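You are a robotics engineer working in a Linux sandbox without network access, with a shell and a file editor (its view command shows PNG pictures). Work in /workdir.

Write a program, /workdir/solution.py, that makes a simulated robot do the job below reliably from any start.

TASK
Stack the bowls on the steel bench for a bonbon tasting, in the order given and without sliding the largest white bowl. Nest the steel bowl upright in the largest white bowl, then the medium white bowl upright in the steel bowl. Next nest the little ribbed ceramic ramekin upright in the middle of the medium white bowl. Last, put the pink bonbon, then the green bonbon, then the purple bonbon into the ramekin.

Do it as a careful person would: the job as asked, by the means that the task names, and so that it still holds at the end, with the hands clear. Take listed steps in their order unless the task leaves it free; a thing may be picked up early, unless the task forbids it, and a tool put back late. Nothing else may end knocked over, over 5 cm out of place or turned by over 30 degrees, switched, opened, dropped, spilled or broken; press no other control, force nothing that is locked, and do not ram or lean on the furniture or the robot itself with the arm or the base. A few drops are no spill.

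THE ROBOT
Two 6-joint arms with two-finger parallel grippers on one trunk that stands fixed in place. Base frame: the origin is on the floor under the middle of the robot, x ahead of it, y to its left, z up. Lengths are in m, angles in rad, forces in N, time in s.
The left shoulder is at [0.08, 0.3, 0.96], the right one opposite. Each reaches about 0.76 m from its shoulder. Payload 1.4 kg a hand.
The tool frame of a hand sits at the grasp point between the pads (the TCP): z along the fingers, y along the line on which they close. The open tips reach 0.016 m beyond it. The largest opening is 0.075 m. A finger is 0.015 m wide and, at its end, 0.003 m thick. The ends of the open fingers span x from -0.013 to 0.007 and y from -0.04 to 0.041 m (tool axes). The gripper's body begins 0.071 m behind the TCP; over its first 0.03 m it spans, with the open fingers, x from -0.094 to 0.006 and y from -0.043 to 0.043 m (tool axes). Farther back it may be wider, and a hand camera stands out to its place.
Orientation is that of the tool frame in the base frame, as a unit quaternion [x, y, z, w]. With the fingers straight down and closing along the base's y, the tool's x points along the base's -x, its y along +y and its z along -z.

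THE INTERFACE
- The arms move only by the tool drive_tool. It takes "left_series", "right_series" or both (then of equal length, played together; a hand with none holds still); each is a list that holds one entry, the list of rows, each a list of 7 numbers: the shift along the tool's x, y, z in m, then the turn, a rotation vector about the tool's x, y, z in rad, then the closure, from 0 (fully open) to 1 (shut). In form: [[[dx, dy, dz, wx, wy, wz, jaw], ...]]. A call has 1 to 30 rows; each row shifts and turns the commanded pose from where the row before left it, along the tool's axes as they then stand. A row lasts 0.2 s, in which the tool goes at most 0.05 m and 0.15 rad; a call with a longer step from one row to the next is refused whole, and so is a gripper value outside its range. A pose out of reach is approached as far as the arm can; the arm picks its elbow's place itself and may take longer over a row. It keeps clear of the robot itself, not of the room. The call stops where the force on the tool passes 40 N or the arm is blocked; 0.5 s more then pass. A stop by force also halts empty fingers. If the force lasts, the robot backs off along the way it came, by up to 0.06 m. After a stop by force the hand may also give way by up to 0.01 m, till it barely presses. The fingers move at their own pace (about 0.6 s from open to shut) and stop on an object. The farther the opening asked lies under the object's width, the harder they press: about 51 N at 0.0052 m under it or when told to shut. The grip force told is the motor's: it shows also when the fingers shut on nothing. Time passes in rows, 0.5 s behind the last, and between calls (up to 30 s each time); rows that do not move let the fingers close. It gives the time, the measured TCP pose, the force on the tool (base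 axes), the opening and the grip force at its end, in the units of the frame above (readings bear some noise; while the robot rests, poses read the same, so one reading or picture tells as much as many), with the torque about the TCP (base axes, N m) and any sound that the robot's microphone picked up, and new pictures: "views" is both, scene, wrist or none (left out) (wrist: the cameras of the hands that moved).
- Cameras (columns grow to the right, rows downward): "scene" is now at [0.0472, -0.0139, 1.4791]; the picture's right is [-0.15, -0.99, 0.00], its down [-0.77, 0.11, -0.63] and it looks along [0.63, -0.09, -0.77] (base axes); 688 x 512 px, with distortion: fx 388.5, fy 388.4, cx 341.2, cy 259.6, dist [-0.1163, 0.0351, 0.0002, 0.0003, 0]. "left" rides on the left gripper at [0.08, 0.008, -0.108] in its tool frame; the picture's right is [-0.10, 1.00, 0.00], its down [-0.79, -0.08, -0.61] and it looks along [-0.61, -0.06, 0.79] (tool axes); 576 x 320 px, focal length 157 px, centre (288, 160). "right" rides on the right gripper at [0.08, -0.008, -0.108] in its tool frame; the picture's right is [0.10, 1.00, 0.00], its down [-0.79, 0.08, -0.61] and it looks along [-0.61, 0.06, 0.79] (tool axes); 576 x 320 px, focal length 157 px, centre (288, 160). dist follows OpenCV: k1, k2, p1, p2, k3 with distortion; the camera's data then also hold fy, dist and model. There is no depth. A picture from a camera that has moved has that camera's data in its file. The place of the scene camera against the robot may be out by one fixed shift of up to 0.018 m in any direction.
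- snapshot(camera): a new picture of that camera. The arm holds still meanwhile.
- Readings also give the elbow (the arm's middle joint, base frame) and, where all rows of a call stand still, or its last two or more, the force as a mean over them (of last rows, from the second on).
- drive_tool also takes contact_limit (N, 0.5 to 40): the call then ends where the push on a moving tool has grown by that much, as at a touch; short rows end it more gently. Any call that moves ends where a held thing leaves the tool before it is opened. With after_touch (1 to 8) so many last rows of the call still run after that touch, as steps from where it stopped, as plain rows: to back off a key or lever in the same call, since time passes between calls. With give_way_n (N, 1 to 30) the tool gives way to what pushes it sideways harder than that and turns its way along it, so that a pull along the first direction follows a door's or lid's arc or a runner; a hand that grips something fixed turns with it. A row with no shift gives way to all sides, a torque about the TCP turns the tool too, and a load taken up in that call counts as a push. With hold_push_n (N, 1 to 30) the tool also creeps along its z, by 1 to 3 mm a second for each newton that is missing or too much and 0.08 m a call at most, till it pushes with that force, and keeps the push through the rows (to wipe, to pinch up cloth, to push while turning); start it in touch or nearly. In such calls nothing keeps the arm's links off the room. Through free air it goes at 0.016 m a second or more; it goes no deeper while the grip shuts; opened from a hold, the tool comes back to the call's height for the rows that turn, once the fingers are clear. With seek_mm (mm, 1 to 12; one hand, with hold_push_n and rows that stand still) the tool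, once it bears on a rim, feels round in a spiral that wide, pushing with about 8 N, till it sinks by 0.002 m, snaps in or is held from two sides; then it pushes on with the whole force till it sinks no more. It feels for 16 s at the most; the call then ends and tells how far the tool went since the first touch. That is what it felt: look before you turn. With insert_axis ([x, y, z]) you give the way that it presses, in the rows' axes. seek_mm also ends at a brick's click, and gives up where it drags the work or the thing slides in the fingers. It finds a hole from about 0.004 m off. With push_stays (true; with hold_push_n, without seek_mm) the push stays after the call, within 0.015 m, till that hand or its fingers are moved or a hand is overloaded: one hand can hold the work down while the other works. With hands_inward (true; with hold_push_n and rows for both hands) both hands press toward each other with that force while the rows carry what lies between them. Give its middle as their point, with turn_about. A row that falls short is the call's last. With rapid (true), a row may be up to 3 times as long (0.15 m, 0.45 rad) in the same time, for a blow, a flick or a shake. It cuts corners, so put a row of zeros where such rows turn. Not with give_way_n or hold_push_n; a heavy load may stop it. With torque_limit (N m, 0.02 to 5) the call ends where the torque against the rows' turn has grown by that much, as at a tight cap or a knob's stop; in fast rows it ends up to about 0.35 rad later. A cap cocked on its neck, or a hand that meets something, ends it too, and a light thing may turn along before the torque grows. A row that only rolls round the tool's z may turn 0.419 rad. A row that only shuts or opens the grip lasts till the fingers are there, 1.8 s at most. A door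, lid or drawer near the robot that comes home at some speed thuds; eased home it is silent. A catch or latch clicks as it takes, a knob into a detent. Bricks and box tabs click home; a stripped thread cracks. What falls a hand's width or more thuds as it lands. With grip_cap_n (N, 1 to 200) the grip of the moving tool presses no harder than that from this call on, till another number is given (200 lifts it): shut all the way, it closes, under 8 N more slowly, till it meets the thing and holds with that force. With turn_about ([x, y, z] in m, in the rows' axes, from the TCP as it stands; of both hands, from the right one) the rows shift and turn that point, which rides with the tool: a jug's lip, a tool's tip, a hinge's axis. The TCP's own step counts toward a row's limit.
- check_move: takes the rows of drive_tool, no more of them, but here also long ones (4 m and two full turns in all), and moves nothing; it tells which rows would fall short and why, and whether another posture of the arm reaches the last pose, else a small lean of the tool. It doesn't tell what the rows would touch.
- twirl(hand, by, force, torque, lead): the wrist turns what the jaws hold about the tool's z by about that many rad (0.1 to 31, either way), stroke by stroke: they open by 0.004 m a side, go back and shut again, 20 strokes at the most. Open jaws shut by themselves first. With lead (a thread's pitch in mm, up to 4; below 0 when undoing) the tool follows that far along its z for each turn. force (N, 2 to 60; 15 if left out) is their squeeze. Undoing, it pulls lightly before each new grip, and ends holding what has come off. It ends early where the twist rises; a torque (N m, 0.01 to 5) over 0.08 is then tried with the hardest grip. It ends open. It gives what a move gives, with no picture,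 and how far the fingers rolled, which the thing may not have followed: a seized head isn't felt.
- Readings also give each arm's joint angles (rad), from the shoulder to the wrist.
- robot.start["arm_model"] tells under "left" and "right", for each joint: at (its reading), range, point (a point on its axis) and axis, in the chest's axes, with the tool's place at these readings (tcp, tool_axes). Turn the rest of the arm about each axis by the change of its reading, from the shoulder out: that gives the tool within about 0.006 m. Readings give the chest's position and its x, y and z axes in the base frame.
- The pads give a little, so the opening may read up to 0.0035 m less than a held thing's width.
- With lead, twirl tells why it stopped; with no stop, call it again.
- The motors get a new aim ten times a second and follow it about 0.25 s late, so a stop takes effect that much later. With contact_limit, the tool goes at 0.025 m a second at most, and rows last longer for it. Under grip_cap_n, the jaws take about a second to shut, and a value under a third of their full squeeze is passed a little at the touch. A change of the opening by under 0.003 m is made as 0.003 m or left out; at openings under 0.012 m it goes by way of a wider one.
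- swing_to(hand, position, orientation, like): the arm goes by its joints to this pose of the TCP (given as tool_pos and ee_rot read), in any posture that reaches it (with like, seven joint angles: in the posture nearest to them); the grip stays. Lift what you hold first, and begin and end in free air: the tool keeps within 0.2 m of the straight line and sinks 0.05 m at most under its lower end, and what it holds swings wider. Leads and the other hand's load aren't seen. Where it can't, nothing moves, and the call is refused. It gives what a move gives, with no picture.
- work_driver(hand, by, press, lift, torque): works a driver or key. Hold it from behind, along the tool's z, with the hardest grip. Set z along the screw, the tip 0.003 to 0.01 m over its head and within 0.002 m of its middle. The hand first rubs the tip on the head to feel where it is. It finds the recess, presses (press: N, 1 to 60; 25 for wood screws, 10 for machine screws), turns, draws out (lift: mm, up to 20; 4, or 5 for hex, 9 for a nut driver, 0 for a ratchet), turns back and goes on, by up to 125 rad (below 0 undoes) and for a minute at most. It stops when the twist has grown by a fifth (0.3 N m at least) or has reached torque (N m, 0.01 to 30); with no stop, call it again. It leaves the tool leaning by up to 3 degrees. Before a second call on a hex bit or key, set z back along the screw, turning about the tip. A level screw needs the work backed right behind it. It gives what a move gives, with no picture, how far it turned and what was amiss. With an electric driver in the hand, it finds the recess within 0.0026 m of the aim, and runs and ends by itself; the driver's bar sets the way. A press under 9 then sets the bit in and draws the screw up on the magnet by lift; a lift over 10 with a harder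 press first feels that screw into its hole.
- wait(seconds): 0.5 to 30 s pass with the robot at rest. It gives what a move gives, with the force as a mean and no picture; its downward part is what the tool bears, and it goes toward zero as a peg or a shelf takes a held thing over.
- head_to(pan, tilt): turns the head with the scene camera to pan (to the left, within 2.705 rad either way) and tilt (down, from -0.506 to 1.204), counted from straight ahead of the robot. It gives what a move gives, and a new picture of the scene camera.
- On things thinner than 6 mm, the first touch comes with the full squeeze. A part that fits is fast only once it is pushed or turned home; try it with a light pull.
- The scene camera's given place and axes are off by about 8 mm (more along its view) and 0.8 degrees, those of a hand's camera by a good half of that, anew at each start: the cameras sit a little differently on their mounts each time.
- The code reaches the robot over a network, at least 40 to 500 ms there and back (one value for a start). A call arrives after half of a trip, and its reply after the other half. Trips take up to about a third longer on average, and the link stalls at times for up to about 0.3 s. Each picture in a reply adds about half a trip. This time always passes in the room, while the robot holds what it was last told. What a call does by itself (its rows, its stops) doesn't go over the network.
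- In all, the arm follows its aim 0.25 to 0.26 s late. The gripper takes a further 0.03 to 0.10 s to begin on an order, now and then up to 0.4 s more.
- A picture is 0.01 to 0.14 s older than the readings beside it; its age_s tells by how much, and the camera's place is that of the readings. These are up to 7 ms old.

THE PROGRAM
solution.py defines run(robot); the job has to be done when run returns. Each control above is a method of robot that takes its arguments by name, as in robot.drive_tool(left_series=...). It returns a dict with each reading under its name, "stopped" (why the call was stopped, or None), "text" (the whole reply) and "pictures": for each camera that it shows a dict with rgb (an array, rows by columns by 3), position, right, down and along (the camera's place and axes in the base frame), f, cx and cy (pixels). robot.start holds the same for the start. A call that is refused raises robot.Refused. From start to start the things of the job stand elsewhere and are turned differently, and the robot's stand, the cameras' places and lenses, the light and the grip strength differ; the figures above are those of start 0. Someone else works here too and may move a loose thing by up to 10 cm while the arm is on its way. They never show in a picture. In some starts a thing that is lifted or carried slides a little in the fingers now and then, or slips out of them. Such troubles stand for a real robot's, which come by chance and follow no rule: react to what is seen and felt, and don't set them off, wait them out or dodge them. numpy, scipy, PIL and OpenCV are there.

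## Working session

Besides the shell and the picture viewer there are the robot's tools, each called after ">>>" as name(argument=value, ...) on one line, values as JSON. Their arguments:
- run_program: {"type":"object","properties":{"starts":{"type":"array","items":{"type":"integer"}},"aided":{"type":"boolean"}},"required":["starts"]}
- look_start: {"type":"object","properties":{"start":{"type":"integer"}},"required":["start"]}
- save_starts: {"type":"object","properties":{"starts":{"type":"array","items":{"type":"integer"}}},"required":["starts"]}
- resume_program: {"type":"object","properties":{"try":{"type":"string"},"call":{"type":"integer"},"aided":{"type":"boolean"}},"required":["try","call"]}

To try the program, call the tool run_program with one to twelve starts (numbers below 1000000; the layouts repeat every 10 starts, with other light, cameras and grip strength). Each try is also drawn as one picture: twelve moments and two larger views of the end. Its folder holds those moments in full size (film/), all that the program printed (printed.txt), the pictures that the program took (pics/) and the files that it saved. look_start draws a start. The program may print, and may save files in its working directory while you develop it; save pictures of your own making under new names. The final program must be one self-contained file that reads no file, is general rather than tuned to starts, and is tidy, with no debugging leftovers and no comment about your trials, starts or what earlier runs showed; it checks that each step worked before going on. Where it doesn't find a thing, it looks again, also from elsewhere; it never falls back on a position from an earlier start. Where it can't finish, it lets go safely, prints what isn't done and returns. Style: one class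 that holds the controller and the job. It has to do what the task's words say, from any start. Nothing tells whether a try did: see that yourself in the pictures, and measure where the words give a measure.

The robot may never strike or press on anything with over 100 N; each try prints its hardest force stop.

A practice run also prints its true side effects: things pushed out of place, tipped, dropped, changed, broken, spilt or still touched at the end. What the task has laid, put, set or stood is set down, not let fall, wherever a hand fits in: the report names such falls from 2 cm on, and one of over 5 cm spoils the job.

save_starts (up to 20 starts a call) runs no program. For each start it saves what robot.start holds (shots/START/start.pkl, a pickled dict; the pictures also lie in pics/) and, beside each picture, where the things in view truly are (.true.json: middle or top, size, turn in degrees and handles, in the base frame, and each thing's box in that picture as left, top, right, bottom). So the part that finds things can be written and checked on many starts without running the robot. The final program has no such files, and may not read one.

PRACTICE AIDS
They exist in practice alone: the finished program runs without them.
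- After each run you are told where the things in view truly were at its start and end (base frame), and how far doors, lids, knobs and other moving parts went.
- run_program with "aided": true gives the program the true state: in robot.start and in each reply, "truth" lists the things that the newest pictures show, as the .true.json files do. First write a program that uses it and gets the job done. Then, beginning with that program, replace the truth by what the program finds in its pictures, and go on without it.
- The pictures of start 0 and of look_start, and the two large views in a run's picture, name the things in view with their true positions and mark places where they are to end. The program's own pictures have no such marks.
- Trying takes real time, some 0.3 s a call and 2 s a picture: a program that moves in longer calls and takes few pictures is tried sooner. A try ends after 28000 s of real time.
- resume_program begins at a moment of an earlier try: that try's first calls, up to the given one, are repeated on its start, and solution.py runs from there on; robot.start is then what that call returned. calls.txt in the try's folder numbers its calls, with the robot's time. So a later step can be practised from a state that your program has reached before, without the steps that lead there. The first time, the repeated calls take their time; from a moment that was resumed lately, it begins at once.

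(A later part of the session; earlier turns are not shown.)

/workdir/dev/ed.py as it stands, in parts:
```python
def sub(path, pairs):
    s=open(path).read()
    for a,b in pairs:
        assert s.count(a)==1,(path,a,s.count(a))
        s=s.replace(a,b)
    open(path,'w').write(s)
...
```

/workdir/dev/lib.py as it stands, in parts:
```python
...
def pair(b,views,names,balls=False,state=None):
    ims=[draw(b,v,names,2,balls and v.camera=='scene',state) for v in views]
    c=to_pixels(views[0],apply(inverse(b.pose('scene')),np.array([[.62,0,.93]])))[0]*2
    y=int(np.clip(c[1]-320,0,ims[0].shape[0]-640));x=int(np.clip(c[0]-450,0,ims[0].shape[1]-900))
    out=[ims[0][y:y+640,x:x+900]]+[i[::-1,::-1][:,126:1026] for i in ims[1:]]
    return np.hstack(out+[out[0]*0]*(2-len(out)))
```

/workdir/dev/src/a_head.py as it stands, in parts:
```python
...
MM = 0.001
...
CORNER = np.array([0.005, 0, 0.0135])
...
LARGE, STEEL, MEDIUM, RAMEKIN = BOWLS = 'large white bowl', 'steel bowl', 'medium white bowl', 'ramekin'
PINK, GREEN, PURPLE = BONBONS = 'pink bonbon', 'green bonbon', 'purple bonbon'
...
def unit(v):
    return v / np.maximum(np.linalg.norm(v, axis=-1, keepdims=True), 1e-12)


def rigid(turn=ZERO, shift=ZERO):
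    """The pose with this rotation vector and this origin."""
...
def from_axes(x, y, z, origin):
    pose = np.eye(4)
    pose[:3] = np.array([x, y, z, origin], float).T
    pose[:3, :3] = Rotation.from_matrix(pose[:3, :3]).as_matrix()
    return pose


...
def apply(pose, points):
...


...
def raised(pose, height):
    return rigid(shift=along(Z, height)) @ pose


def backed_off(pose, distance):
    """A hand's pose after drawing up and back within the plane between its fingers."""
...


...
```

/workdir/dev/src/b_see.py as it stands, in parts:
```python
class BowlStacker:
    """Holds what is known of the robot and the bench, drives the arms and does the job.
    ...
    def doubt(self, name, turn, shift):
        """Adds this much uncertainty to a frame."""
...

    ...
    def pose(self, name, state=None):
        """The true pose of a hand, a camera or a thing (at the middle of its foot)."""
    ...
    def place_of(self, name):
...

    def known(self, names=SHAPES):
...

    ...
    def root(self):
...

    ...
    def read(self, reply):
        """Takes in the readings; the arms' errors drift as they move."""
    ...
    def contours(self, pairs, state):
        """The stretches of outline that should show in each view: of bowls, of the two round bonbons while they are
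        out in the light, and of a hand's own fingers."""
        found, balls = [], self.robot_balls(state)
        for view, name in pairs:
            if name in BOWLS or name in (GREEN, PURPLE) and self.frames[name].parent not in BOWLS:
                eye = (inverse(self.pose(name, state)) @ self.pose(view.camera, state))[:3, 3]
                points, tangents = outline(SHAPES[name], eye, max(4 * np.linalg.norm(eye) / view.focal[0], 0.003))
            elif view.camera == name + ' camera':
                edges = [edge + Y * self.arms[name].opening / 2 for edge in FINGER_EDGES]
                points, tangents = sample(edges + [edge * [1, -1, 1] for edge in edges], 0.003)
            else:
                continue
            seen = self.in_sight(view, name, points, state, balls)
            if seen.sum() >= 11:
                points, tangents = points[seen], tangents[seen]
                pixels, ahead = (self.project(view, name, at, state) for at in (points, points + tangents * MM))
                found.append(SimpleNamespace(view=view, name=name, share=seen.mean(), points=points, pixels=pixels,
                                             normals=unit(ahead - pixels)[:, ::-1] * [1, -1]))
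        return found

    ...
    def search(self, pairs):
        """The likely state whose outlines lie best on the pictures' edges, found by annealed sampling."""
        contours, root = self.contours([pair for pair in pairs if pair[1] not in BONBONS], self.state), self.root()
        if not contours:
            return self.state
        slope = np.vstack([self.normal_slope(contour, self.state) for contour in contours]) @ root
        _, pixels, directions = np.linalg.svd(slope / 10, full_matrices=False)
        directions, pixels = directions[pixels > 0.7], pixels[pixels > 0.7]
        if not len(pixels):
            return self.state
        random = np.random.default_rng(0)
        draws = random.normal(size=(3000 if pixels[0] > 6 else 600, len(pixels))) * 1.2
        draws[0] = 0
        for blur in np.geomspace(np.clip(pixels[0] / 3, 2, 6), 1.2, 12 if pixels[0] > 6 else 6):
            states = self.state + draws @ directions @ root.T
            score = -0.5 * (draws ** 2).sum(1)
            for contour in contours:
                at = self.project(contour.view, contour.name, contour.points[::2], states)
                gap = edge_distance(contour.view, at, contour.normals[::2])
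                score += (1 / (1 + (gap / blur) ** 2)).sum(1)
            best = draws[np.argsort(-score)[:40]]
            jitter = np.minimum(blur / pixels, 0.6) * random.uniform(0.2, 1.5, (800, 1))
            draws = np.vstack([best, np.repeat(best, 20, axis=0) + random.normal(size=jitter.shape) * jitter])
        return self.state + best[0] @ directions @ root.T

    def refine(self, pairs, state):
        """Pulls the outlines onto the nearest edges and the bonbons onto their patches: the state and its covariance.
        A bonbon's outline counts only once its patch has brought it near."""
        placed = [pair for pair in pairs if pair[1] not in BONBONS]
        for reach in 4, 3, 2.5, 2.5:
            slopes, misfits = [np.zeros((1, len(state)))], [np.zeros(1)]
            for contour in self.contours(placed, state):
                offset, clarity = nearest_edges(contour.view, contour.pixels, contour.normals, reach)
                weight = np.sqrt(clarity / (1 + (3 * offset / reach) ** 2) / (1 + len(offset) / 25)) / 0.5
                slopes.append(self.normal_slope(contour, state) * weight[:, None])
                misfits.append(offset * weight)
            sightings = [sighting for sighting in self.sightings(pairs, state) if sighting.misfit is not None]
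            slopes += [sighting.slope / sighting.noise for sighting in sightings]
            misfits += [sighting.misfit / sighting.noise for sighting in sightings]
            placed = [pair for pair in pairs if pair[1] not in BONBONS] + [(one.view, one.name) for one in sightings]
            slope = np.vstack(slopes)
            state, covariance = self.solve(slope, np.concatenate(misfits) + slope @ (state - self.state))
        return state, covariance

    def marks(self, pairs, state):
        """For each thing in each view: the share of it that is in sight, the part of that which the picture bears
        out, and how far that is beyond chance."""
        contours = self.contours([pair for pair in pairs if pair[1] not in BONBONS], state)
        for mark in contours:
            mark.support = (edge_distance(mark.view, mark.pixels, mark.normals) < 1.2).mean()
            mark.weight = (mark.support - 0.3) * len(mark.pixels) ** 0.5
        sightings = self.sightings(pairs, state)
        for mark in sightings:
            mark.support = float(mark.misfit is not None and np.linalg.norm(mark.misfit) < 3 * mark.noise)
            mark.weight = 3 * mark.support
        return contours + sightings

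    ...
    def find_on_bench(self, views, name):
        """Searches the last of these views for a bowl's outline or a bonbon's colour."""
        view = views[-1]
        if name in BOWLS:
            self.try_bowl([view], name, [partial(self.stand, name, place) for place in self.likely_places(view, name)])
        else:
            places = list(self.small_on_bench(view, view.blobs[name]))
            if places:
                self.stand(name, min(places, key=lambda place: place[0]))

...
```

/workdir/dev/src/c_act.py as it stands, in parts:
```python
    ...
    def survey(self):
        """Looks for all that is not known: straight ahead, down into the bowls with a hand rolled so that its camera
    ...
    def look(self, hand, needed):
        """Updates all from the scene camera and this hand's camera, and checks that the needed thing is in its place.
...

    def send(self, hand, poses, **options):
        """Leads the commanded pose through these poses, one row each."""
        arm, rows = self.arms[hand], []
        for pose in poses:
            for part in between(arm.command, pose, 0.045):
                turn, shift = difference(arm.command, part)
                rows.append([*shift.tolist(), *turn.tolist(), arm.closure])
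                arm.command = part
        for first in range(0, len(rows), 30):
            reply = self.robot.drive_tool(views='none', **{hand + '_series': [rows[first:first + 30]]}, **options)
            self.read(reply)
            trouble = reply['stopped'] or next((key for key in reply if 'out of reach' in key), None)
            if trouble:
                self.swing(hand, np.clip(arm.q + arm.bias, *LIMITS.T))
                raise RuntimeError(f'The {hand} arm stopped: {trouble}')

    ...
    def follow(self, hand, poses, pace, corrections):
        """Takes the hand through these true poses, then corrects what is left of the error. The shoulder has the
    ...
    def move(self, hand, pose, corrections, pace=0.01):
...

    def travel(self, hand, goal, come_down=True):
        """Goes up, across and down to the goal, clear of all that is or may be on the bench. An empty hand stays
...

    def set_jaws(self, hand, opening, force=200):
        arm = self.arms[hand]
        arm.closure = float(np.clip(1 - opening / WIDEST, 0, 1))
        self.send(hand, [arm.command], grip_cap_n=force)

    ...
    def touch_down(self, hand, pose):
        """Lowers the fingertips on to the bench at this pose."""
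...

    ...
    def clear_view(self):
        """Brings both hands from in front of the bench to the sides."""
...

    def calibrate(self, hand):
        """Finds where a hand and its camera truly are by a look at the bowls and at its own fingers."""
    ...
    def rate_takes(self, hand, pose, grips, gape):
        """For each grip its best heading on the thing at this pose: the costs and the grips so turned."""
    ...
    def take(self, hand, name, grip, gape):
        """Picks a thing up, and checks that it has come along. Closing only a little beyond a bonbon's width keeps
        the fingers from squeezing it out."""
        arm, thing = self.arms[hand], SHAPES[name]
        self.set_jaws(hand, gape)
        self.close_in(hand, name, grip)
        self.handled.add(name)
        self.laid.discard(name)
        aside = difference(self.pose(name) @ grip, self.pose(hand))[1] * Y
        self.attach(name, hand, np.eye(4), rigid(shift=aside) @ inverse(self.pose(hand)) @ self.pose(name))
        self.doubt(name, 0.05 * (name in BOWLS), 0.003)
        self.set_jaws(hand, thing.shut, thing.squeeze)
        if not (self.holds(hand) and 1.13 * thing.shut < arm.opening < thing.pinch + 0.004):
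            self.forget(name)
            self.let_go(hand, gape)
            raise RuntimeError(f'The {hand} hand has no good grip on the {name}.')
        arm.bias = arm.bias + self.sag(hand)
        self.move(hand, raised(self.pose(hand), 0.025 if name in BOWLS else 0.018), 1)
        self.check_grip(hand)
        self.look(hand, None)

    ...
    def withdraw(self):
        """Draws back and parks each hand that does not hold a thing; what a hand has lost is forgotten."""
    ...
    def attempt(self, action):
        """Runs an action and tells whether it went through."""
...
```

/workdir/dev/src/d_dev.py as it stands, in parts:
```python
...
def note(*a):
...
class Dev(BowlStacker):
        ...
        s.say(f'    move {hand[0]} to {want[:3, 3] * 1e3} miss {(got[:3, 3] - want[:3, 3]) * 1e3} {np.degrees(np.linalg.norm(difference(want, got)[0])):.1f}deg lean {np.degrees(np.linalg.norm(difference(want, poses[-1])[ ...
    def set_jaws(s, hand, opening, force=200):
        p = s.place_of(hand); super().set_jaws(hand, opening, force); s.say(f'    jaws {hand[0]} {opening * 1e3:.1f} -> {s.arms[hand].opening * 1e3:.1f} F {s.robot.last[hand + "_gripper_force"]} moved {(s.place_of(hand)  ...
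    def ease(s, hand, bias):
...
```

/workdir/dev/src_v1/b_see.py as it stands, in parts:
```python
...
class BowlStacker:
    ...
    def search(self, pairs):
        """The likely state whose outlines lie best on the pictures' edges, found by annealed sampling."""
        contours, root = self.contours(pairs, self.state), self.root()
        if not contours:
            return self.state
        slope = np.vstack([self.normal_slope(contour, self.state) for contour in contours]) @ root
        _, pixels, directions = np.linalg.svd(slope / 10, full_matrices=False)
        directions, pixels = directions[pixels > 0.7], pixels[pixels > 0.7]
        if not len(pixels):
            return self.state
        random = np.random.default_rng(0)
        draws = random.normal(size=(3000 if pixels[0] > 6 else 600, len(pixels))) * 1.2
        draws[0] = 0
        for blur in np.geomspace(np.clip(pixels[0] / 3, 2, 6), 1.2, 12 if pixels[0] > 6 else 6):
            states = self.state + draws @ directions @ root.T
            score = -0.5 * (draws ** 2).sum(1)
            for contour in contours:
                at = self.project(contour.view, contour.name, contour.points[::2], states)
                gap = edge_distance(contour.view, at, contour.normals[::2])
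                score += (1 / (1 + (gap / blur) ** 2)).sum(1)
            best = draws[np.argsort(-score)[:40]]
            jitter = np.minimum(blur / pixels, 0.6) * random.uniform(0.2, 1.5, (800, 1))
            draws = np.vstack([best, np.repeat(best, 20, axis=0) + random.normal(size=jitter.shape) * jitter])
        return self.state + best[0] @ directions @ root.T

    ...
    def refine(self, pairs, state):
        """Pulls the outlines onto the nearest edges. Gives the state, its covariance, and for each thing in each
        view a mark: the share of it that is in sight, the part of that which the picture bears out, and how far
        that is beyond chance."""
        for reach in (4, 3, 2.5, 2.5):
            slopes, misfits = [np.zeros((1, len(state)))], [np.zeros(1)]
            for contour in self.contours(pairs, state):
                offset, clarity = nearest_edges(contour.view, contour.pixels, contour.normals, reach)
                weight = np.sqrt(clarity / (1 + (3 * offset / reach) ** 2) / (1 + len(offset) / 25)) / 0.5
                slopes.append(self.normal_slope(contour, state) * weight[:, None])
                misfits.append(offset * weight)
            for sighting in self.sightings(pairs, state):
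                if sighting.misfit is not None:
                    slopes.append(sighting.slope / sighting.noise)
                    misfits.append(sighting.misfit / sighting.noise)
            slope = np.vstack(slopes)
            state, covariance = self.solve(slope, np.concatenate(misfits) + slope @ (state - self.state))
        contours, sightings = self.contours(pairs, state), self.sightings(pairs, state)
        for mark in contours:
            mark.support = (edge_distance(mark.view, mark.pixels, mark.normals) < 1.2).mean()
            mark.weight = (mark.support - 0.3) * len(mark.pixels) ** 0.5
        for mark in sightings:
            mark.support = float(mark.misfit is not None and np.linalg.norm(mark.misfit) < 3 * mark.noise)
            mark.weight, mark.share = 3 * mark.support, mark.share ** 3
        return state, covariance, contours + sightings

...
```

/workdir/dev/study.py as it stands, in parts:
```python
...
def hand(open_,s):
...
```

```bash
cd /workdir/dev; cp -r src src_v3; cat > /tmp/e1.py <<'EOF'
from ed import *
# patch-only bonbon estimates
sub(B,[
('''        """The stretches of outline that should show in each view: of bowls, of the two round bonbons while they are
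        out in the light, and of a hand's own fingers."""''','''        """The stretches of outline that should show in each view, of bowls and of a hand's own fingers."""'''),
("if name in BOWLS or name in (GREEN, PURPLE) and self.frames[name].parent not in BOWLS:","if name in BOWLS:"),
("self.contours([pair for pair in pairs if pair[1] not in BONBONS], self.state), self.root()","self.contours(pairs, self.state), self.root()"),
('''the state and its covariance.
        A bonbon's outline counts only once its patch has brought it near."""
        placed = [pair for pair in pairs if pair[1] not in BONBONS]
''','''the state and its covariance."""
'''),
("self.contours(placed, state)","self.contours(pairs, state)"),
("            placed = [pair for pair in pairs if pair[1] not in BONBONS] + [(one.view, one.name) for one in sightings]\n",""),
("contours = self.contours([pair for pair in pairs if pair[1] not in BONBONS], state)","contours = self.contours(pairs, state)"),
])
sub(C,[
('''    def set_jaws(self, hand, opening, force=200):''','''    def set_jaws(self, hand, opening):'''),
("self.send(hand, [arm.command], grip_cap_n=force)","self.send(hand, [arm.command])"),
("def send(self, hand, poses, **options):","def send(self, hand, poses):"),
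("[rows[first:first + 30]]}, **options)","[rows[first:first + 30]]})"),
("self.set_jaws(hand, thing.shut, thing.squeeze)","self.set_jaws(hand, thing.shut)"),
])
sub(D,[("def set_jaws(s, hand, opening, force=200):","def set_jaws(s, hand, opening):"),("super().set_jaws(hand, opening, force)","super().set_jaws(hand, opening)")])
EOF
PYTHONPATH=. python /tmp/e1.py
cat > src/x_exp.py <<'EOF'

class Exp(Dev):
    def update(s, views, hands=()): return BowlStacker.update(s, views, hands)
    def fit(s, views, names):
        r = super().fit(views, [n for n in names if n not in BOWLS[1:] or not s.only])
        for n in s.known(names): r.setdefault(n, SimpleNamespace(cameras=set(), missed=False, gone=False, support=0, weight=0))
        return r
    only = False
    def grip_at(s, hand, name, pitch):
        for p in np.radians(np.arange(pitch, 66, 3)):
            cos, sin = np.cos(p), np.sin(p)
            x, z = -sin * Z - cos * Y, -cos * Z + sin * Y
            g = from_axes(x, np.cross(z, x), z, 3 * MM * Z) @ rigid(shift=-CORNER)
            c, g = s.rate_takes(hand, s.pose(name), g[None], 0.046)
            if c[0] < 1.9 or np.isfinite(c[0]) and p > 0.8: return g[0], np.degrees(p)
        raise RuntimeError('no grip')
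    def trial(s, hand, name, pitch, e, to):
        arm = s.arms[hand]; s.tag = name
        g0, pitch = s.grip_at(hand, name, pitch)
        ahead = unit(g0[:3, 2] * [1, 1, 0]); g = rigid(shift=e * MM * ahead) @ g0
        s.set_jaws(hand, 0.044)
        s.travel(hand, backed_off(s.pose(name) @ g, 0.07)); s.look(hand, name)
        s.move(hand, backed_off(s.pose(name) @ g, 0.03), 1, 0.015); s.look(hand, name)
        s.touch_down(hand, s.pose(name) @ g); s.look(hand, name)
        def rel():
            c = apply(s.pose(hand), CORNER[None])[0] - s.place_of(name)
            return np.array([c @ ahead, c @ np.cross(Z, ahead), c[2]]) * 1e3
        def st(): return f" {arm.opening * 1e3:.1f}/{arm.squeeze:.1f}"
        r0 = rel(); t0 = s.robot.truth[name]
        s.set_jaws(hand, to * MM); o = st()
        s.send(hand, [arm.command] * 3); o += st(); r1 = rel(); t1 = t2 = t3 = s.robot.truth[name]
        here = s.pose(hand); lost = 0
        try:
            if arm.squeeze > 0.7:
                s.move(hand, raised(here, 0.014), 0); o += st(); t2 = t3 = s.robot.truth[name]
                if t2['centre'][2] > t0['centre'][2] + .004:
                    up = raised(here, 0.016); side = np.cross(Z, ahead); w = [rigid(shift=side * k) @ up for k in (.012, -.012, .012, -.012, 0)]
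                    s.follow(hand, w, 0.025, 0); o += st(); s.read(s.robot.wait(seconds=20)); o += st(); s.send(hand, [arm.command]); t3 = s.robot.truth[name]
        except RuntimeError: lost = 1
        mv = lambda t: (np.array(t['centre']) - t0['centre']) * 1e3
        note(f'TRIAL {name[:3]} {hand[0]} pitch {pitch:.0f} e {e} to {to} rel {r0[0]:.1f} {r0[1]:.1f} {r0[2]:.1f} d {r1[0]-r0[0]:.1f} {r1[1]-r0[1]:.1f} {r1[2]-r0[2]:.1f} mv {mv(t1) @ ahead:.0f} lift {mv(t2)[2]:.0f} {mv(t3)[2]:.0f} tilt {t0["tilt"]} {t3["tilt"]} lost {lost} o{o}')
        b = arm.bias.copy(); s.move(hand, here, 0); arm.bias = b
        s.set_jaws(hand, 0.044)
        s.move(hand, backed_off(s.pose(hand), 0.05), 0, 0.02)
        s.doubt(name, 0, np.array([0.006, 0.006, 0]))
    def work(s):
        s.clear_view(); s.survey()
        T = s.robot.truth; k = [(.594,-.348),(.711,-.399),(.687,-.357),(.675,-.392),(.625,-.5),(.582,-.401),(.677,-.273),(.707,-.208),(.722,-.327),(.648,-.429)]
        k = int(np.argmin(np.linalg.norm(np.array(k) - T[STEEL]['centre'][:2], axis=1))); rnd = np.random.default_rng(k + 100)
        s.calibrate('left'); s.only = True
        for i in range(18):
            name = GREEN if i % 6 > 3 else PURPLE
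            try:
                if name not in s.frames: s.withdraw(); s.survey()
                if name not in s.frames or s.place_of(name)[0] < 0.505: continue
                s.trial('left', name, [20, 29, 38][rnd.integers(3)] + 6 * (name == GREEN), [-10, -7, -4, -1, 2][(i + k) % 5], 26.3)
            except (RuntimeError, s.robot.Refused) as e:
                note('ERR', e); s.attempt(lambda: s.set_jaws('left', 0.044)); s.attempt(lambda: s.move('left', backed_off(s.pose('left'), 0.05), 0))
        s.withdraw()
Dev = Exp
EOF
cat src/a_head.py src/b_see.py src/c_act.py src/d_dev.py src/x_exp.py > ../solution.py; python -m py_compile ../solution.py; rm -rf ../__pycache__
```

```text
(no output)
```

>>> run_program(starts=[20,21,22,23,26,27,29], aided=true)

```text
start 20: the program ran to its end; ended at 568 s after 381 calls; force stops 0; side effects: none; picture: runs/015_start20/film.png
truly, at the start (base frame, m): mixing bowl middle [0.594, -0.348, 0.938], turned 139.0 degrees; mixing bowl middle [0.581, -0.038, 0.943], turned -171.0 degrees; weighing bowl middle [0.64, 0.16, 0.935], turned 0.0 degrees; ramekin middle [0.61, 0.351, 0.923], turned 132.0 degrees; heart bonbon middle [0.544, -0.197, 0.907], turned -180.0 degrees; pointed bonbon middle [0.531, 0.236, 0.912], turned -146.0 degrees; domed bonbon middle [0.517, 0.135, 0.909], turned -129.0 degrees; round bonbon middle [0.6, 0.48, 0.91], turned 0.0 degrees; domed bonbon middle [0.829, 0.385, 0.913], turned -100.0 degrees; open gift box middle [0.84, 0.23, 0.916], turned -90.0 degrees
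truly, at the end (base frame, m): mixing bowl middle [0.594, -0.348, 0.938], turned 139.0 degrees; mixing bowl middle [0.581, -0.038, 0.943], turned -171.0 degrees; weighing bowl middle [0.64, 0.16, 0.935], turned 0.0 degrees; ramekin middle [0.61, 0.351, 0.923], turned 132.0 degrees; heart bonbon middle [0.544, -0.197, 0.907], turned -180.0 degrees; pointed bonbon middle [0.537, 0.233, 0.912], turned -145.0 degrees; domed bonbon middle [0.513, 0.121, 0.909], turned -124.0 degrees; round bonbon middle [0.6, 0.48, 0.91], turned 0.0 degrees

start 21: the program ran to its end; ended at 442 s after 373 calls; force stops 0; side effects: none; picture: runs/015_start21/film.png
truly, at the start (base frame, m): mixing bowl middle [0.711, -0.399, 0.938], turned -163.0 degrees; mixing bowl middle [0.69, -0.06, 0.943], turned 0.0 degrees; weighing bowl middle [0.746, 0.182, 0.935], turned 87.0 degrees; ramekin middle [0.657, 0.369, 0.923], turned -126.0 degrees; heart bonbon middle [0.59, -0.182, 0.907], turned 0.0 degrees; pointed bonbon middle [0.566, 0.141, 0.912], turned -48.0 degrees; domed bonbon middle [0.627, 0.132, 0.909], turned 29.0 degrees; round bonbon middle [0.65, 0.48, 0.91], turned 0.0 degrees
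truly, at the end (base frame, m): mixing bowl middle [0.711, -0.399, 0.938], turned -163.0 degrees; mixing bowl middle [0.69, -0.06, 0.943], turned 0.0 degrees; weighing bowl middle [0.746, 0.182, 0.935], turned 87.0 degrees; ramekin middle [0.657, 0.369, 0.923], turned -126.0 degrees; heart bonbon middle [0.59, -0.182, 0.907], turned 0.0 degrees; pointed bonbon middle [0.577, 0.133, 0.912], turned -19.0 degrees; domed bonbon middle [0.626, 0.12, 0.909], turned 35.0 degrees; round bonbon middle [0.65, 0.48, 0.91], turned 0.0 degrees

start 22: the program ran to its end; ended at 533 s after 359 calls; force stops 0; side effects: bonbon pistachio broken; picture: runs/015_start22/film.png
truly, at the start (base frame, m): mixing bowl middle [0.687, -0.357, 0.938], turned 92.0 degrees; mixing bowl middle [0.64, -0.06, 0.943], turned 0.0 degrees; weighing bowl middle [0.685, 0.137, 0.935], turned -83.0 degrees; ramekin middle [0.565, 0.283, 0.923], turned 87.0 degrees; heart bonbon middle [0.515, -0.287, 0.907], turned -93.0 degrees; pointed bonbon middle [0.516, 0.179, 0.912], turned 179.0 degrees; domed bonbon middle [0.527, 0.072, 0.909], turned 162.0 degrees; round bonbon middle [0.6, 0.48, 0.91], turned 0.0 degrees; domed bonbon middle [0.829, 0.385, 0.913], turned -100.0 degrees; open gift box middle [0.84, 0.23, 0.916], turned -90.0 degrees
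truly, at the end (base frame, m): mixing bowl middle [0.687, -0.357, 0.938], turned 92.0 degrees; mixing bowl middle [0.64, -0.06, 0.943], turned 0.0 degrees; weighing bowl middle [0.685, 0.137, 0.935], turned -83.0 degrees; ramekin middle [0.565, 0.283, 0.923], turned 87.0 degrees; heart bonbon middle [0.515, -0.287, 0.907], turned -93.0 degrees; pointed bonbon middle [0.517, 0.178, 0.912], turned 178.0 degrees; domed bonbon middle [0.528, 0.056, 0.909], turned 163.0 degrees; round bonbon middle [0.6, 0.48, 0.91], turned 0.0 degrees

start 23: the program ran to its end; ended at 542 s after 351 calls; force stops 0; side effects: bonbon blackcurrant on the floor; bonbon pistachio broken; picture: runs/015_start23/film.png
truly, at the start (base frame, m): mixing bowl middle [0.675, -0.392, 0.938], turned 83.0 degrees; mixing bowl middle [0.584, -0.062, 0.943], turned 102.0 degrees; weighing bowl middle [0.64, 0.16, 0.935], turned 0.0 degrees; ramekin middle [0.587, 0.397, 0.923], turned -20.0 degrees; heart bonbon middle [0.601, -0.262, 0.907], turned 163.0 degrees; pointed bonbon middle [0.599, 0.286, 0.912], turned 10.0 degrees; domed bonbon middle [0.518, 0.139, 0.909], turned 81.0 degrees; round bonbon middle [0.6, 0.48, 0.91], turned 0.0 degrees; domed bonbon middle [0.829, 0.385, 0.913], turned -100.0 degrees; open gift box middle [0.84, 0.23, 0.916], turned -90.0 degrees
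truly, at the end (base frame, m): mixing bowl middle [0.675, -0.392, 0.938], turned 83.0 degrees; mixing bowl middle [0.584, -0.062, 0.943], turned 102.0 degrees; weighing bowl middle [0.64, 0.16, 0.935], turned 0.0 degrees; ramekin middle [0.587, 0.397, 0.923], turned -20.0 degrees; heart bonbon middle [0.601, -0.262, 0.907], turned 163.0 degrees; pointed bonbon middle [0.599, 0.286, 0.912], turned 9.0 degrees; round bonbon middle [0.6, 0.48, 0.91], turned 0.0 degrees

start 26: the program ran to its end; ended at 364 s after 247 calls; force stops 0; side effects: none; picture: runs/015_start26/film.png
truly, at the start (base frame, m): mixing bowl middle [0.677, -0.273, 0.938], turned -109.0 degrees; mixing bowl middle [0.64, -0.01, 0.943], turned 0.0 degrees; weighing bowl middle [0.67, 0.207, 0.935], turned 66.0 degrees; ramekin middle [0.61, 0.399, 0.923], turned 179.0 degrees; heart bonbon middle [0.633, -0.135, 0.907], turned 0.0 degrees; pointed bonbon middle [0.513, 0.17, 0.912], turned 179.0 degrees; domed bonbon middle [0.525, 0.124, 0.909], turned -177.0 degrees; round bonbon middle [0.6, 0.53, 0.91], turned 0.0 degrees; open gift box middle [0.84, 0.28, 0.916], turned -90.0 degrees
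truly, at the end (base frame, m): mixing bowl middle [0.677, -0.273, 0.938], turned -109.0 degrees; mixing bowl middle [0.64, -0.01, 0.943], turned 0.0 degrees; weighing bowl middle [0.67, 0.207, 0.935], turned 66.0 degrees; ramekin middle [0.61, 0.399, 0.923], turned 179.0 degrees; heart bonbon middle [0.633, -0.135, 0.907], turned 0.0 degrees; pointed bonbon middle [0.513, 0.17, 0.912], turned 179.0 degrees; domed bonbon middle [0.528, 0.11, 0.909], turned -159.0 degrees; round bonbon middle [0.6, 0.53, 0.91], turned 0.0 degrees

start 27: the program ran to its end; ended at 576 s after 362 calls; force stops 0; side effects: none; picture: runs/015_start27/film.png
truly, at the start (base frame, m): mixing bowl middle [0.707, -0.208, 0.938], turned -89.0 degrees; mixing bowl middle [0.69, -0.01, 0.943], turned 0.0 degrees; weighing bowl middle [0.722, 0.205, 0.935], turned -177.0 degrees; ramekin middle [0.74, 0.437, 0.923], turned -65.0 degrees; heart bonbon middle [0.575, -0.195, 0.907], turned 100.0 degrees; pointed bonbon middle [0.588, 0.367, 0.912], turned 32.0 degrees; domed bonbon middle [0.565, 0.123, 0.909], turned -16.0 degrees; round bonbon middle [0.65, 0.53, 0.91], turned 0.0 degrees
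truly, at the end (base frame, m): mixing bowl middle [0.707, -0.208, 0.938], turned -89.0 degrees; mixing bowl middle [0.69, -0.01, 0.943], turned 0.0 degrees; weighing bowl middle [0.722, 0.205, 0.935], turned -177.0 degrees; ramekin middle [0.74, 0.437, 0.923], turned -65.0 degrees; heart bonbon middle [0.575, -0.195, 0.907], turned 100.0 degrees; pointed bonbon middle [0.587, 0.356, 0.912], turned 30.0 degrees; domed bonbon middle [0.569, 0.107, 0.909], turned -18.0 degrees; round bonbon middle [0.65, 0.53, 0.91], turned 0.0 degrees

start 29: the program ran to its end; ended at 539 s after 363 calls; force stops 0; side effects: bonbon pistachio broken; bonbon blackcurrant broken; picture: runs/015_start29/film.png
truly, at the start (base frame, m): mixing bowl middle [0.648, -0.429, 0.938], turned -72.0 degrees; mixing bowl middle [0.64, -0.11, 0.943], turned 0.0 degrees; weighing bowl middle [0.64, 0.11, 0.935], turned 0.0 degrees; ramekin middle [0.567, 0.324, 0.923], turned 75.0 degrees; heart bonbon middle [0.524, -0.238, 0.907], turned 177.0 degrees; pointed bonbon middle [0.634, 0.218, 0.912], turned -79.0 degrees; domed bonbon middle [0.517, 0.081, 0.909], turned -146.0 degrees; round bonbon middle [0.6, 0.43, 0.91], turned 0.0 degrees; domed bonbon middle [0.829, 0.335, 0.913], turned -100.0 degrees; domed bonbon middle [0.828, 0.397, 0.913], turned -105.0 degrees
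truly, at the end (base frame, m): mixing bowl middle [0.648, -0.429, 0.938], turned -72.0 degrees; mixing bowl middle [0.64, -0.11, 0.943], turned 0.0 degrees; weighing bowl middle [0.64, 0.109, 0.935], turned 0.0 degrees; ramekin middle [0.567, 0.324, 0.923], turned 75.0 degrees; heart bonbon middle [0.524, -0.238, 0.907], turned 177.0 degrees; pointed bonbon middle [0.637, 0.224, 0.912], turned -82.0 degrees; domed bonbon middle [0.51, 0.067, 0.909], turned -170.0 degrees; round bonbon middle [0.6, 0.43, 0.91], turned 0.0 degrees
```

```bash
cd /workdir/runs; for s in 20 21 22 23 26 27 29; do grep -h "TRIAL\|ERR" 015_start$s/dev.txt | sed "s/TRIAL /$s /; s/ l pitch//; s/ to 26.3//; s/tilt [0-9]* //; s/lost /L/; s/ d \S* \S* \S*//"; done | sort -k2,2 -k3,3n -k7,7g | cut -c1-150 | awk '{ $4="";$5="";$6=""; print}' | sed 's/  */ /g'
```

```text
ERR The left in row 1 (left hand): the held thing left the tool; the commanded pose is now the measured one
ERR The left in row 1 (left hand): the held thing left the tool; the commanded pose is now the measured one
ERR The left in row 1 (left hand): the held thing left the tool; the commanded pose is now the measured one
ERR The left in row 1 (left hand): the held thing left the tool; the commanded pose is now the measured one
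ERR The left in row 1 (left hand): the held thing left the tool; the commanded pose is now the measured one
ERR The left in row 1 (left hand): the held thing left the tool; the commanded pose is now the measured one
ERR The left in row 1 (left hand): the held thing left the tool; the commanded pose is now the measured one
ERR The left in row 1 (left hand): the held thing left the tool; the commanded pose is now the measured one
ERR The left in row 1 (left hand): the held thing left the tool; the commanded pose is now the measured one
ERR The left in row 1 (left hand): the held thing left the tool; the commanded pose is now the measured one
ERR The left in row 1 (left hand): the held thing left the tool; the commanded pose is now the measured one
ERR The left in row 1 (left hand): the held thing left the tool; the commanded pose is now the measured one
ERR The left in row 1 (left hand): the held thing left the tool; the commanded pose is now the measured one
ERR The left in row 1 (left hand): the held thing left the tool; the commanded pose is now the measured one
ERR The left in row 1 (left hand): the held thing left the tool; the commanded pose is now the measured one
ERR The left in row 1 (left hand): the held thing left the tool; the commanded pose is now the measured one
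ERR The left in row 1 (left hand): the held thing left the tool; the commanded pose is now the measured one
ERR The left in row 1 (left hand): the held thing left the tool; the commanded pose is now the measured one
ERR The left in row 1 (left hand): the held thing left the tool; the commanded pose is now the measured one
ERR The left in row 1 (left hand): the held thing left the tool; the commanded pose is now the measured one
ERR The left in row 1 (left hand): the held thing left the tool; the commanded pose is now the measured one
ERR The purple seen where it was expected.
20 gre 26 -10.2 0.6 3.2 mv 0 lift 11 17 0 L0 o 26.6/1.4 26.6/0.9 26.6/1.2 26.6/1.7 26.4/1.3
21 gre 26 -8.0 0.5 2.9 mv 16 lift 0 0 0 L0 o 26.7/0.0 26.7/0.1
20 gre 26 -7.5 0.8 2.4 mv -1 lift 13 20 0 L0 o 26.8/3.6 26.8/3.7 26.8/4.2 26.8/3.9 26.6/4.2
22 gre 26 -5.7 0.9 3.1 mv 0 lift 15 17 0 L0 o 26.7/3.7 26.7/4.0 26.7/3.9 26.7/4.2 26.7/4.7
21 gre 26 -3.7 -2.2 2.2 mv 1 lift 17 17 1 L1 o 26.7/3.7 26.7/4.1 26.7/3.3
27 gre 26 -2.0 -0.7 4.8 mv 0 lift 7 12 1 L0 o 26.7/8.3 26.7/8.1 26.7/8.5 26.7/9.4 26.4/8.5
23 gre 26 -0.4 1.2 8.2 mv 0 lift 0 0 1 L0 o 26.0/0.3 26.0/0.1
20 gre 26 2.6 0.4 3.4 mv -0 lift 13 15 1 L0 o 26.4/2.9 26.4/2.7 26.4/2.2 26.4/1.9 26.4/1.9
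27 gre 26 2.9 -0.1 4.1 mv -1 lift 0 0 0 L0 o 26.7/0.0 26.7/0.1
23 gre 35 -10.5 -1.7 1.9 mv -0 lift 0 0 1 L0 o 26.0/0.1 26.0/0.1
21 gre 35 -7.2 0.0 2.7 mv -1 lift 11 18 0 L0 o 26.7/3.5 26.7/3.4 26.7/3.5 26.7/4.0 26.7/4.0
20 gre 35 -7.1 -0.2 3.2 mv 0 lift 12 17 0 L0 o 27.4/5.1 27.4/5.2 27.4/5.1 27.4/4.2 27.4/5.3
22 gre 35 -4.4 0.7 4.5 mv 0 lift 0 0 0 L0 o 26.4/0.2 26.4/0.1
27 gre 35 -4.1 0.6 3.9 mv 0 lift 14 18 0 L0 o 25.4/6.5 25.4/6.5 25.4/6.9 25.4/6.2 25.4/6.6
22 gre 35 -1.3 0.1 3.8 mv 0 lift 0 0 0 L0 o 26.4/0.1 26.4/0.0
22 gre 35 -0.3 0.8 4.1 mv -1 lift 0 0 0 L0 o 26.4/0.0 26.4/0.0
23 gre 35 5.1 2.4 3.0 mv 0 lift 0 0 1 L0 o 26.0/0.1 26.0/0.0
20 gre 44 -10.4 -0.5 3.0 mv 0 lift 9 17 0 L0 o 26.4/0.9 26.4/1.4 26.4/1.3 26.4/1.1 26.4/1.2
29 gre 44 -10.2 1.0 3.4 mv 1 lift 0 0 0 L0 o 26.2/0.0 26.2/0.1
29 gre 44 -8.7 1.0 4.3 mv 0 lift 0 0 0 L0 o 26.2/0.1 26.2/0.1
27 gre 44 -5.9 -0.3 2.3 mv 1 lift 10 15 0 L0 o 26.7/4.5 26.7/3.7 26.7/4.7 26.7/4.0 26.7/3.8
23 gre 44 -1.1 2.3 2.1 mv 0 lift 0 0 1 L0 o 26.0/0.1 26.0/0.0
21 gre 44 -0.8 1.4 2.5 mv -2 lift 0 0 0 L0 o 26.1/0.5 26.1/0.1
22 gre 44 2.0 0.1 2.9 mv 0 lift 0 0 0 L0 o 26.4/0.1 26.4/0.2
23 gre 44 2.6 0.1 1.5 mv 0 lift 0 0 1 L0 o 26.4/0.0 26.4/0.2
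29 gre 47 4.4 3.2 3.4 mv -1 lift 0 0 0 L0 o 26.7/0.0 26.7/0.0
29 gre 50 -0.7 1.9 2.8 mv 1 lift 8 19 0 L0 o 27.0/4.0 27.0/4.3 27.0/4.5 27.0/4.2 27.0/3.6
29 gre 50 2.6 2.0 2.0 mv 0 lift 7 7 1 L1 o 26.5/3.1 26.5/2.9 26.5/3.7 26.5/2.8 26.5/2.9
29 pur 20 -8.3 0.4 7.4 mv 1 lift 13 16 1 L0 o 26.7/1.2 26.7/1.2 26.7/1.1 26.7/0.9 26.7/1.1
29 pur 20 -6.1 -2.1 1.2 mv 1 lift 12 12 1 L0 o 26.0/1.0 26.0/1.6 26.0/1.5 26.0/1.2 26.0/1.2
29 pur 20 -5.7 1.3 8.6 mv 0 lift 0 0 0 L0 o 26.7/0.2 26.7/0.1
22 pur 20 -5.4 0.7 8.4 mv 0 lift 0 0 0 L0 o 26.1/0.0 26.1/0.3
20 pur 20 -3.7 1.1 5.1 mv 1 lift 14 22 1 L0 o 26.8/4.3 26.8/4.5 26.8/4.6 26.8/4.4 26.8/4.3
29 pur 20 -3.7 -0.4 4.6 mv 0 lift 0 0 0 L0 o 26.5/0.0 26.5/0.0
22 pur 20 -0.5 -0.7 9.6 mv 1 lift 0 0 0 L0 o 26.1/0.3 26.1/0.1
22 pur 20 -0.1 0.7 4.2 mv -0 lift 18 15 0 L0 o 27.1/2.7 27.1/3.5 27.1/3.5 27.1/2.9 27.1/3.4
26 pur 20 -0.1 1.0 5.2 mv 1 lift 18 17 0 L0 o 27.1/3.5 27.1/3.8 27.1/3.6 27.1/3.7 27.1/3.8
26 pur 20 0.2 2.2 3.6 mv 1 lift 13 16 0 L0 o 25.7/7.5 25.7/7.2 25.7/7.2 25.7/6.7 25.7/6.9
22 pur 20 1.3 1.4 7.0 mv 0 lift 0 0 0 L0 o 26.1/0.1 26.1/0.0
26 pur 20 2.4 1.1 7.2 mv 0 lift 0 0 0 L0 o 26.7/0.1 26.7/0.0
23 pur 20 3.1 1.1 5.1 mv 38 lift -811 -811 142 L0 o 26.8/1.4 26.8/1.3 26.4/0.1
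27 pur 23 -7.1 0.1 4.9 mv 14 lift 0 0 0 L0 o 26.4/0.2 26.4/0.0
27 pur 23 -1.5 -0.8 4.5 mv 1 lift 13 18 2 L0 o 26.4/2.2 26.4/2.4 26.4/1.9 26.4/1.7 26.4/1.4
27 pur 23 2.4 -1.1 5.6 mv -2 lift 0 0 0 L0 o 26.7/0.1 26.7/0.2
27 pur 26 -1.0 -0.7 5.5 mv -7 lift 0 0 0 L0 o 26.7/0.1 26.7/0.1
26 pur 29 -10.8 0.9 4.5 mv 2 lift 0 0 0 L0 o 24.1/1.5 27.1/0.1
26 pur 29 -10.3 1.3 4.3 mv 1 lift 0 0 0 L0 o 26.1/0.7 26.1/0.3
22 pur 29 -10.1 0.4 3.5 mv 0 lift 0 0 0 L0 o 26.1/0.1 26.1/0.1
27 pur 29 -10.1 -1.6 4.6 mv 1 lift 0 0 0 L0 o 26.4/1.1 26.4/0.8 26.0/0.2
27 pur 29 -9.4 -0.5 3.7 mv 1 lift 1 1 0 L0 o 26.7/0.8 26.7/0.5
27 pur 29 -8.9 0.6 3.6 mv 4 lift 0 0 0 L0 o 24.5/0.9 27.3/0.2
29 pur 29 -8.3 1.6 2.9 mv 0 lift 0 0 0 L0 o 26.0/0.7 26.0/0.9 25.7/0.0
22 pur 29 -5.1 1.0 3.9 mv 1 lift 0 0 0 L0 o 26.4/1.4 26.4/1.2 26.4/0.0
20 pur 29 -4.3 0.3 3.6 mv 0 lift 16 18 1 L0 o 27.2/3.8 27.2/4.3 27.2/4.0 27.2/3.9 27.2/3.7
22 pur 29 -2.4 0.9 2.4 mv 3 lift 13 19 0 L0 o 26.4/1.4 26.4/1.7 26.4/1.6 26.4/1.9 26.4/1.9
26 pur 29 -2.2 1.4 6.6 mv 0 lift 0 0 0 L0 o 26.7/0.1 26.7/0.0
22 pur 29 -1.2 -0.1 4.0 mv 0 lift 13 20 0 L0 o 26.7/8.2 26.7/8.0 26.7/8.0 26.7/7.7 26.7/7.9
29 pur 29 -0.9 0.8 3.7 mv 0 lift 0 0 0 L0 o 26.7/0.0 26.7/0.0
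20 pur 29 -0.8 -1.5 4.1 mv 0 lift 12 17 0 L0 o 26.8/4.8 26.8/5.2 26.8/5.3 26.8/5.1 26.8/5.1
23 pur 29 -0.7 0.3 3.4 mv -2 lift 12 20 10 L0 o 27.2/5.7 27.2/5.4 26.8/4.2 26.4/3.1 26.4/3.1
27 pur 29 -0.2 0.1 4.6 mv -2 lift 0 0 0 L0 o 26.4/0.2 26.4/0.2
29 pur 29 0.1 -0.7 2.6 mv 1 lift 0 0 0 L0 o 27.2/0.1 27.2/0.0
29 pur 29 1.8 0.6 3.6 mv -1 lift 12 20 4 L0 o 26.7/3.8 26.7/3.9 26.7/4.1 26.7/3.5 26.7/4.1
29 pur 29 3.8 -0.3 2.8 mv -0 lift 0 0 0 L0 o 26.5/0.0 26.2/0.0
22 pur 29 4.5 0.6 3.1 mv 0 lift 0 0 0 L0 o 26.1/0.3 26.1/0.1
21 pur 32 -7.2 -0.9 6.4 mv 0 lift 0 0 0 L0 o 26.1/0.0 26.1/0.0
21 pur 35 -10.2 -0.4 2.8 mv 0 lift 0 0 0 L0 o 26.1/0.8 26.1/0.2
21 pur 35 -8.5 -0.4 2.4 mv 1 lift 0 0 0 L0 o 26.1/0.2 26.1/0.7
21 pur 35 -7.4 0.1 5.2 mv 0 lift 0 0 0 L0 o 26.1/0.0 26.1/0.1
21 pur 35 -2.0 -1.0 2.6 mv 2 lift 14 17 0 L0 o 25.8/3.4 25.8/3.1 25.8/3.4 25.8/3.7 25.8/3.4
21 pur 35 -0.8 -0.2 3.0 mv 1 lift 23 21 0 L0 o 26.1/1.9 26.1/1.6 26.1/1.4 26.1/1.4 26.1/0.8
21 pur 35 2.2 -0.0 4.6 mv 0 lift 0 0 0 L0 o 26.4/0.2 26.4/0.1
21 pur 35 4.9 0.1 3.4 mv 0 lift 0 0 0 L0 o 26.1/0.0 26.1/0.0
20 pur 38 -10.3 -1.4 2.8 mv 1 lift 0 0 0 L0 o 26.0/0.0 26.0/0.1
20 pur 38 -9.7 0.4 1.9 mv 0 lift 0 0 0 L0 o 25.8/0.1 25.8/0.1
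22 pur 38 -9.7 0.8 5.1 mv 0 lift 0 0 0 L0 o 26.7/0.0 26.7/0.1
22 pur 38 -7.5 2.0 3.8 mv 1 lift 12 20 1 L0 o 26.4/1.8 26.4/2.1 26.4/1.9 26.4/1.6 26.4/2.1
29 pur 38 -7.0 -0.6 3.1 mv -0 lift 0 0 0 L0 o 26.5/0.5 26.5/0.1
20 pur 38 -6.8 1.3 3.3 mv 3 lift 0 0 0 L0 o 26.0/0.2 26.0/0.3
27 pur 38 -4.9 -0.5 3.9 mv 2 lift 0 0 0 L0 o 26.4/0.6 26.4/0.8 26.4/0.0
29 pur 38 -4.0 -0.2 2.4 mv 3 lift 0 0 0 L0 o 26.0/0.0 26.0/0.1
26 pur 38 -2.8 2.3 4.1 mv 1 lift 13 20 0 L0 o 26.7/3.7 26.7/3.6 26.7/2.9 26.7/3.3 26.7/2.8
26 pur 38 -1.2 -0.6 3.8 mv -0 lift 0 0 0 L0 o 26.1/1.1 26.1/1.2 25.7/0.1
20 pur 38 -1.1 0.5 2.6 mv 0 lift 12 16 0 L0 o 26.8/4.1 26.8/3.9 26.8/4.6 26.8/4.9 26.8/3.4
21 pur 38 -0.8 -0.2 3.2 mv -1 lift 9 17 0 L0 o 26.7/4.1 26.7/4.0 26.7/4.6 26.7/4.5 26.7/3.9
27 pur 38 0.5 -0.0 2.3 mv -3 lift 0 0 0 L0 o 26.4/0.0 26.4/0.1
26 pur 38 0.6 0.3 4.4 mv -1 lift 0 0 0 L0 o 26.7/0.1 26.7/0.0
20 pur 38 1.9 0.6 2.7 mv -1 lift 1 1 0 L0 o 26.4/0.6 26.4/0.0
20 pur 38 2.5 -0.7 2.3 mv -2 lift 1 1 0 L0 o 25.8/0.1 26.0/0.3
```

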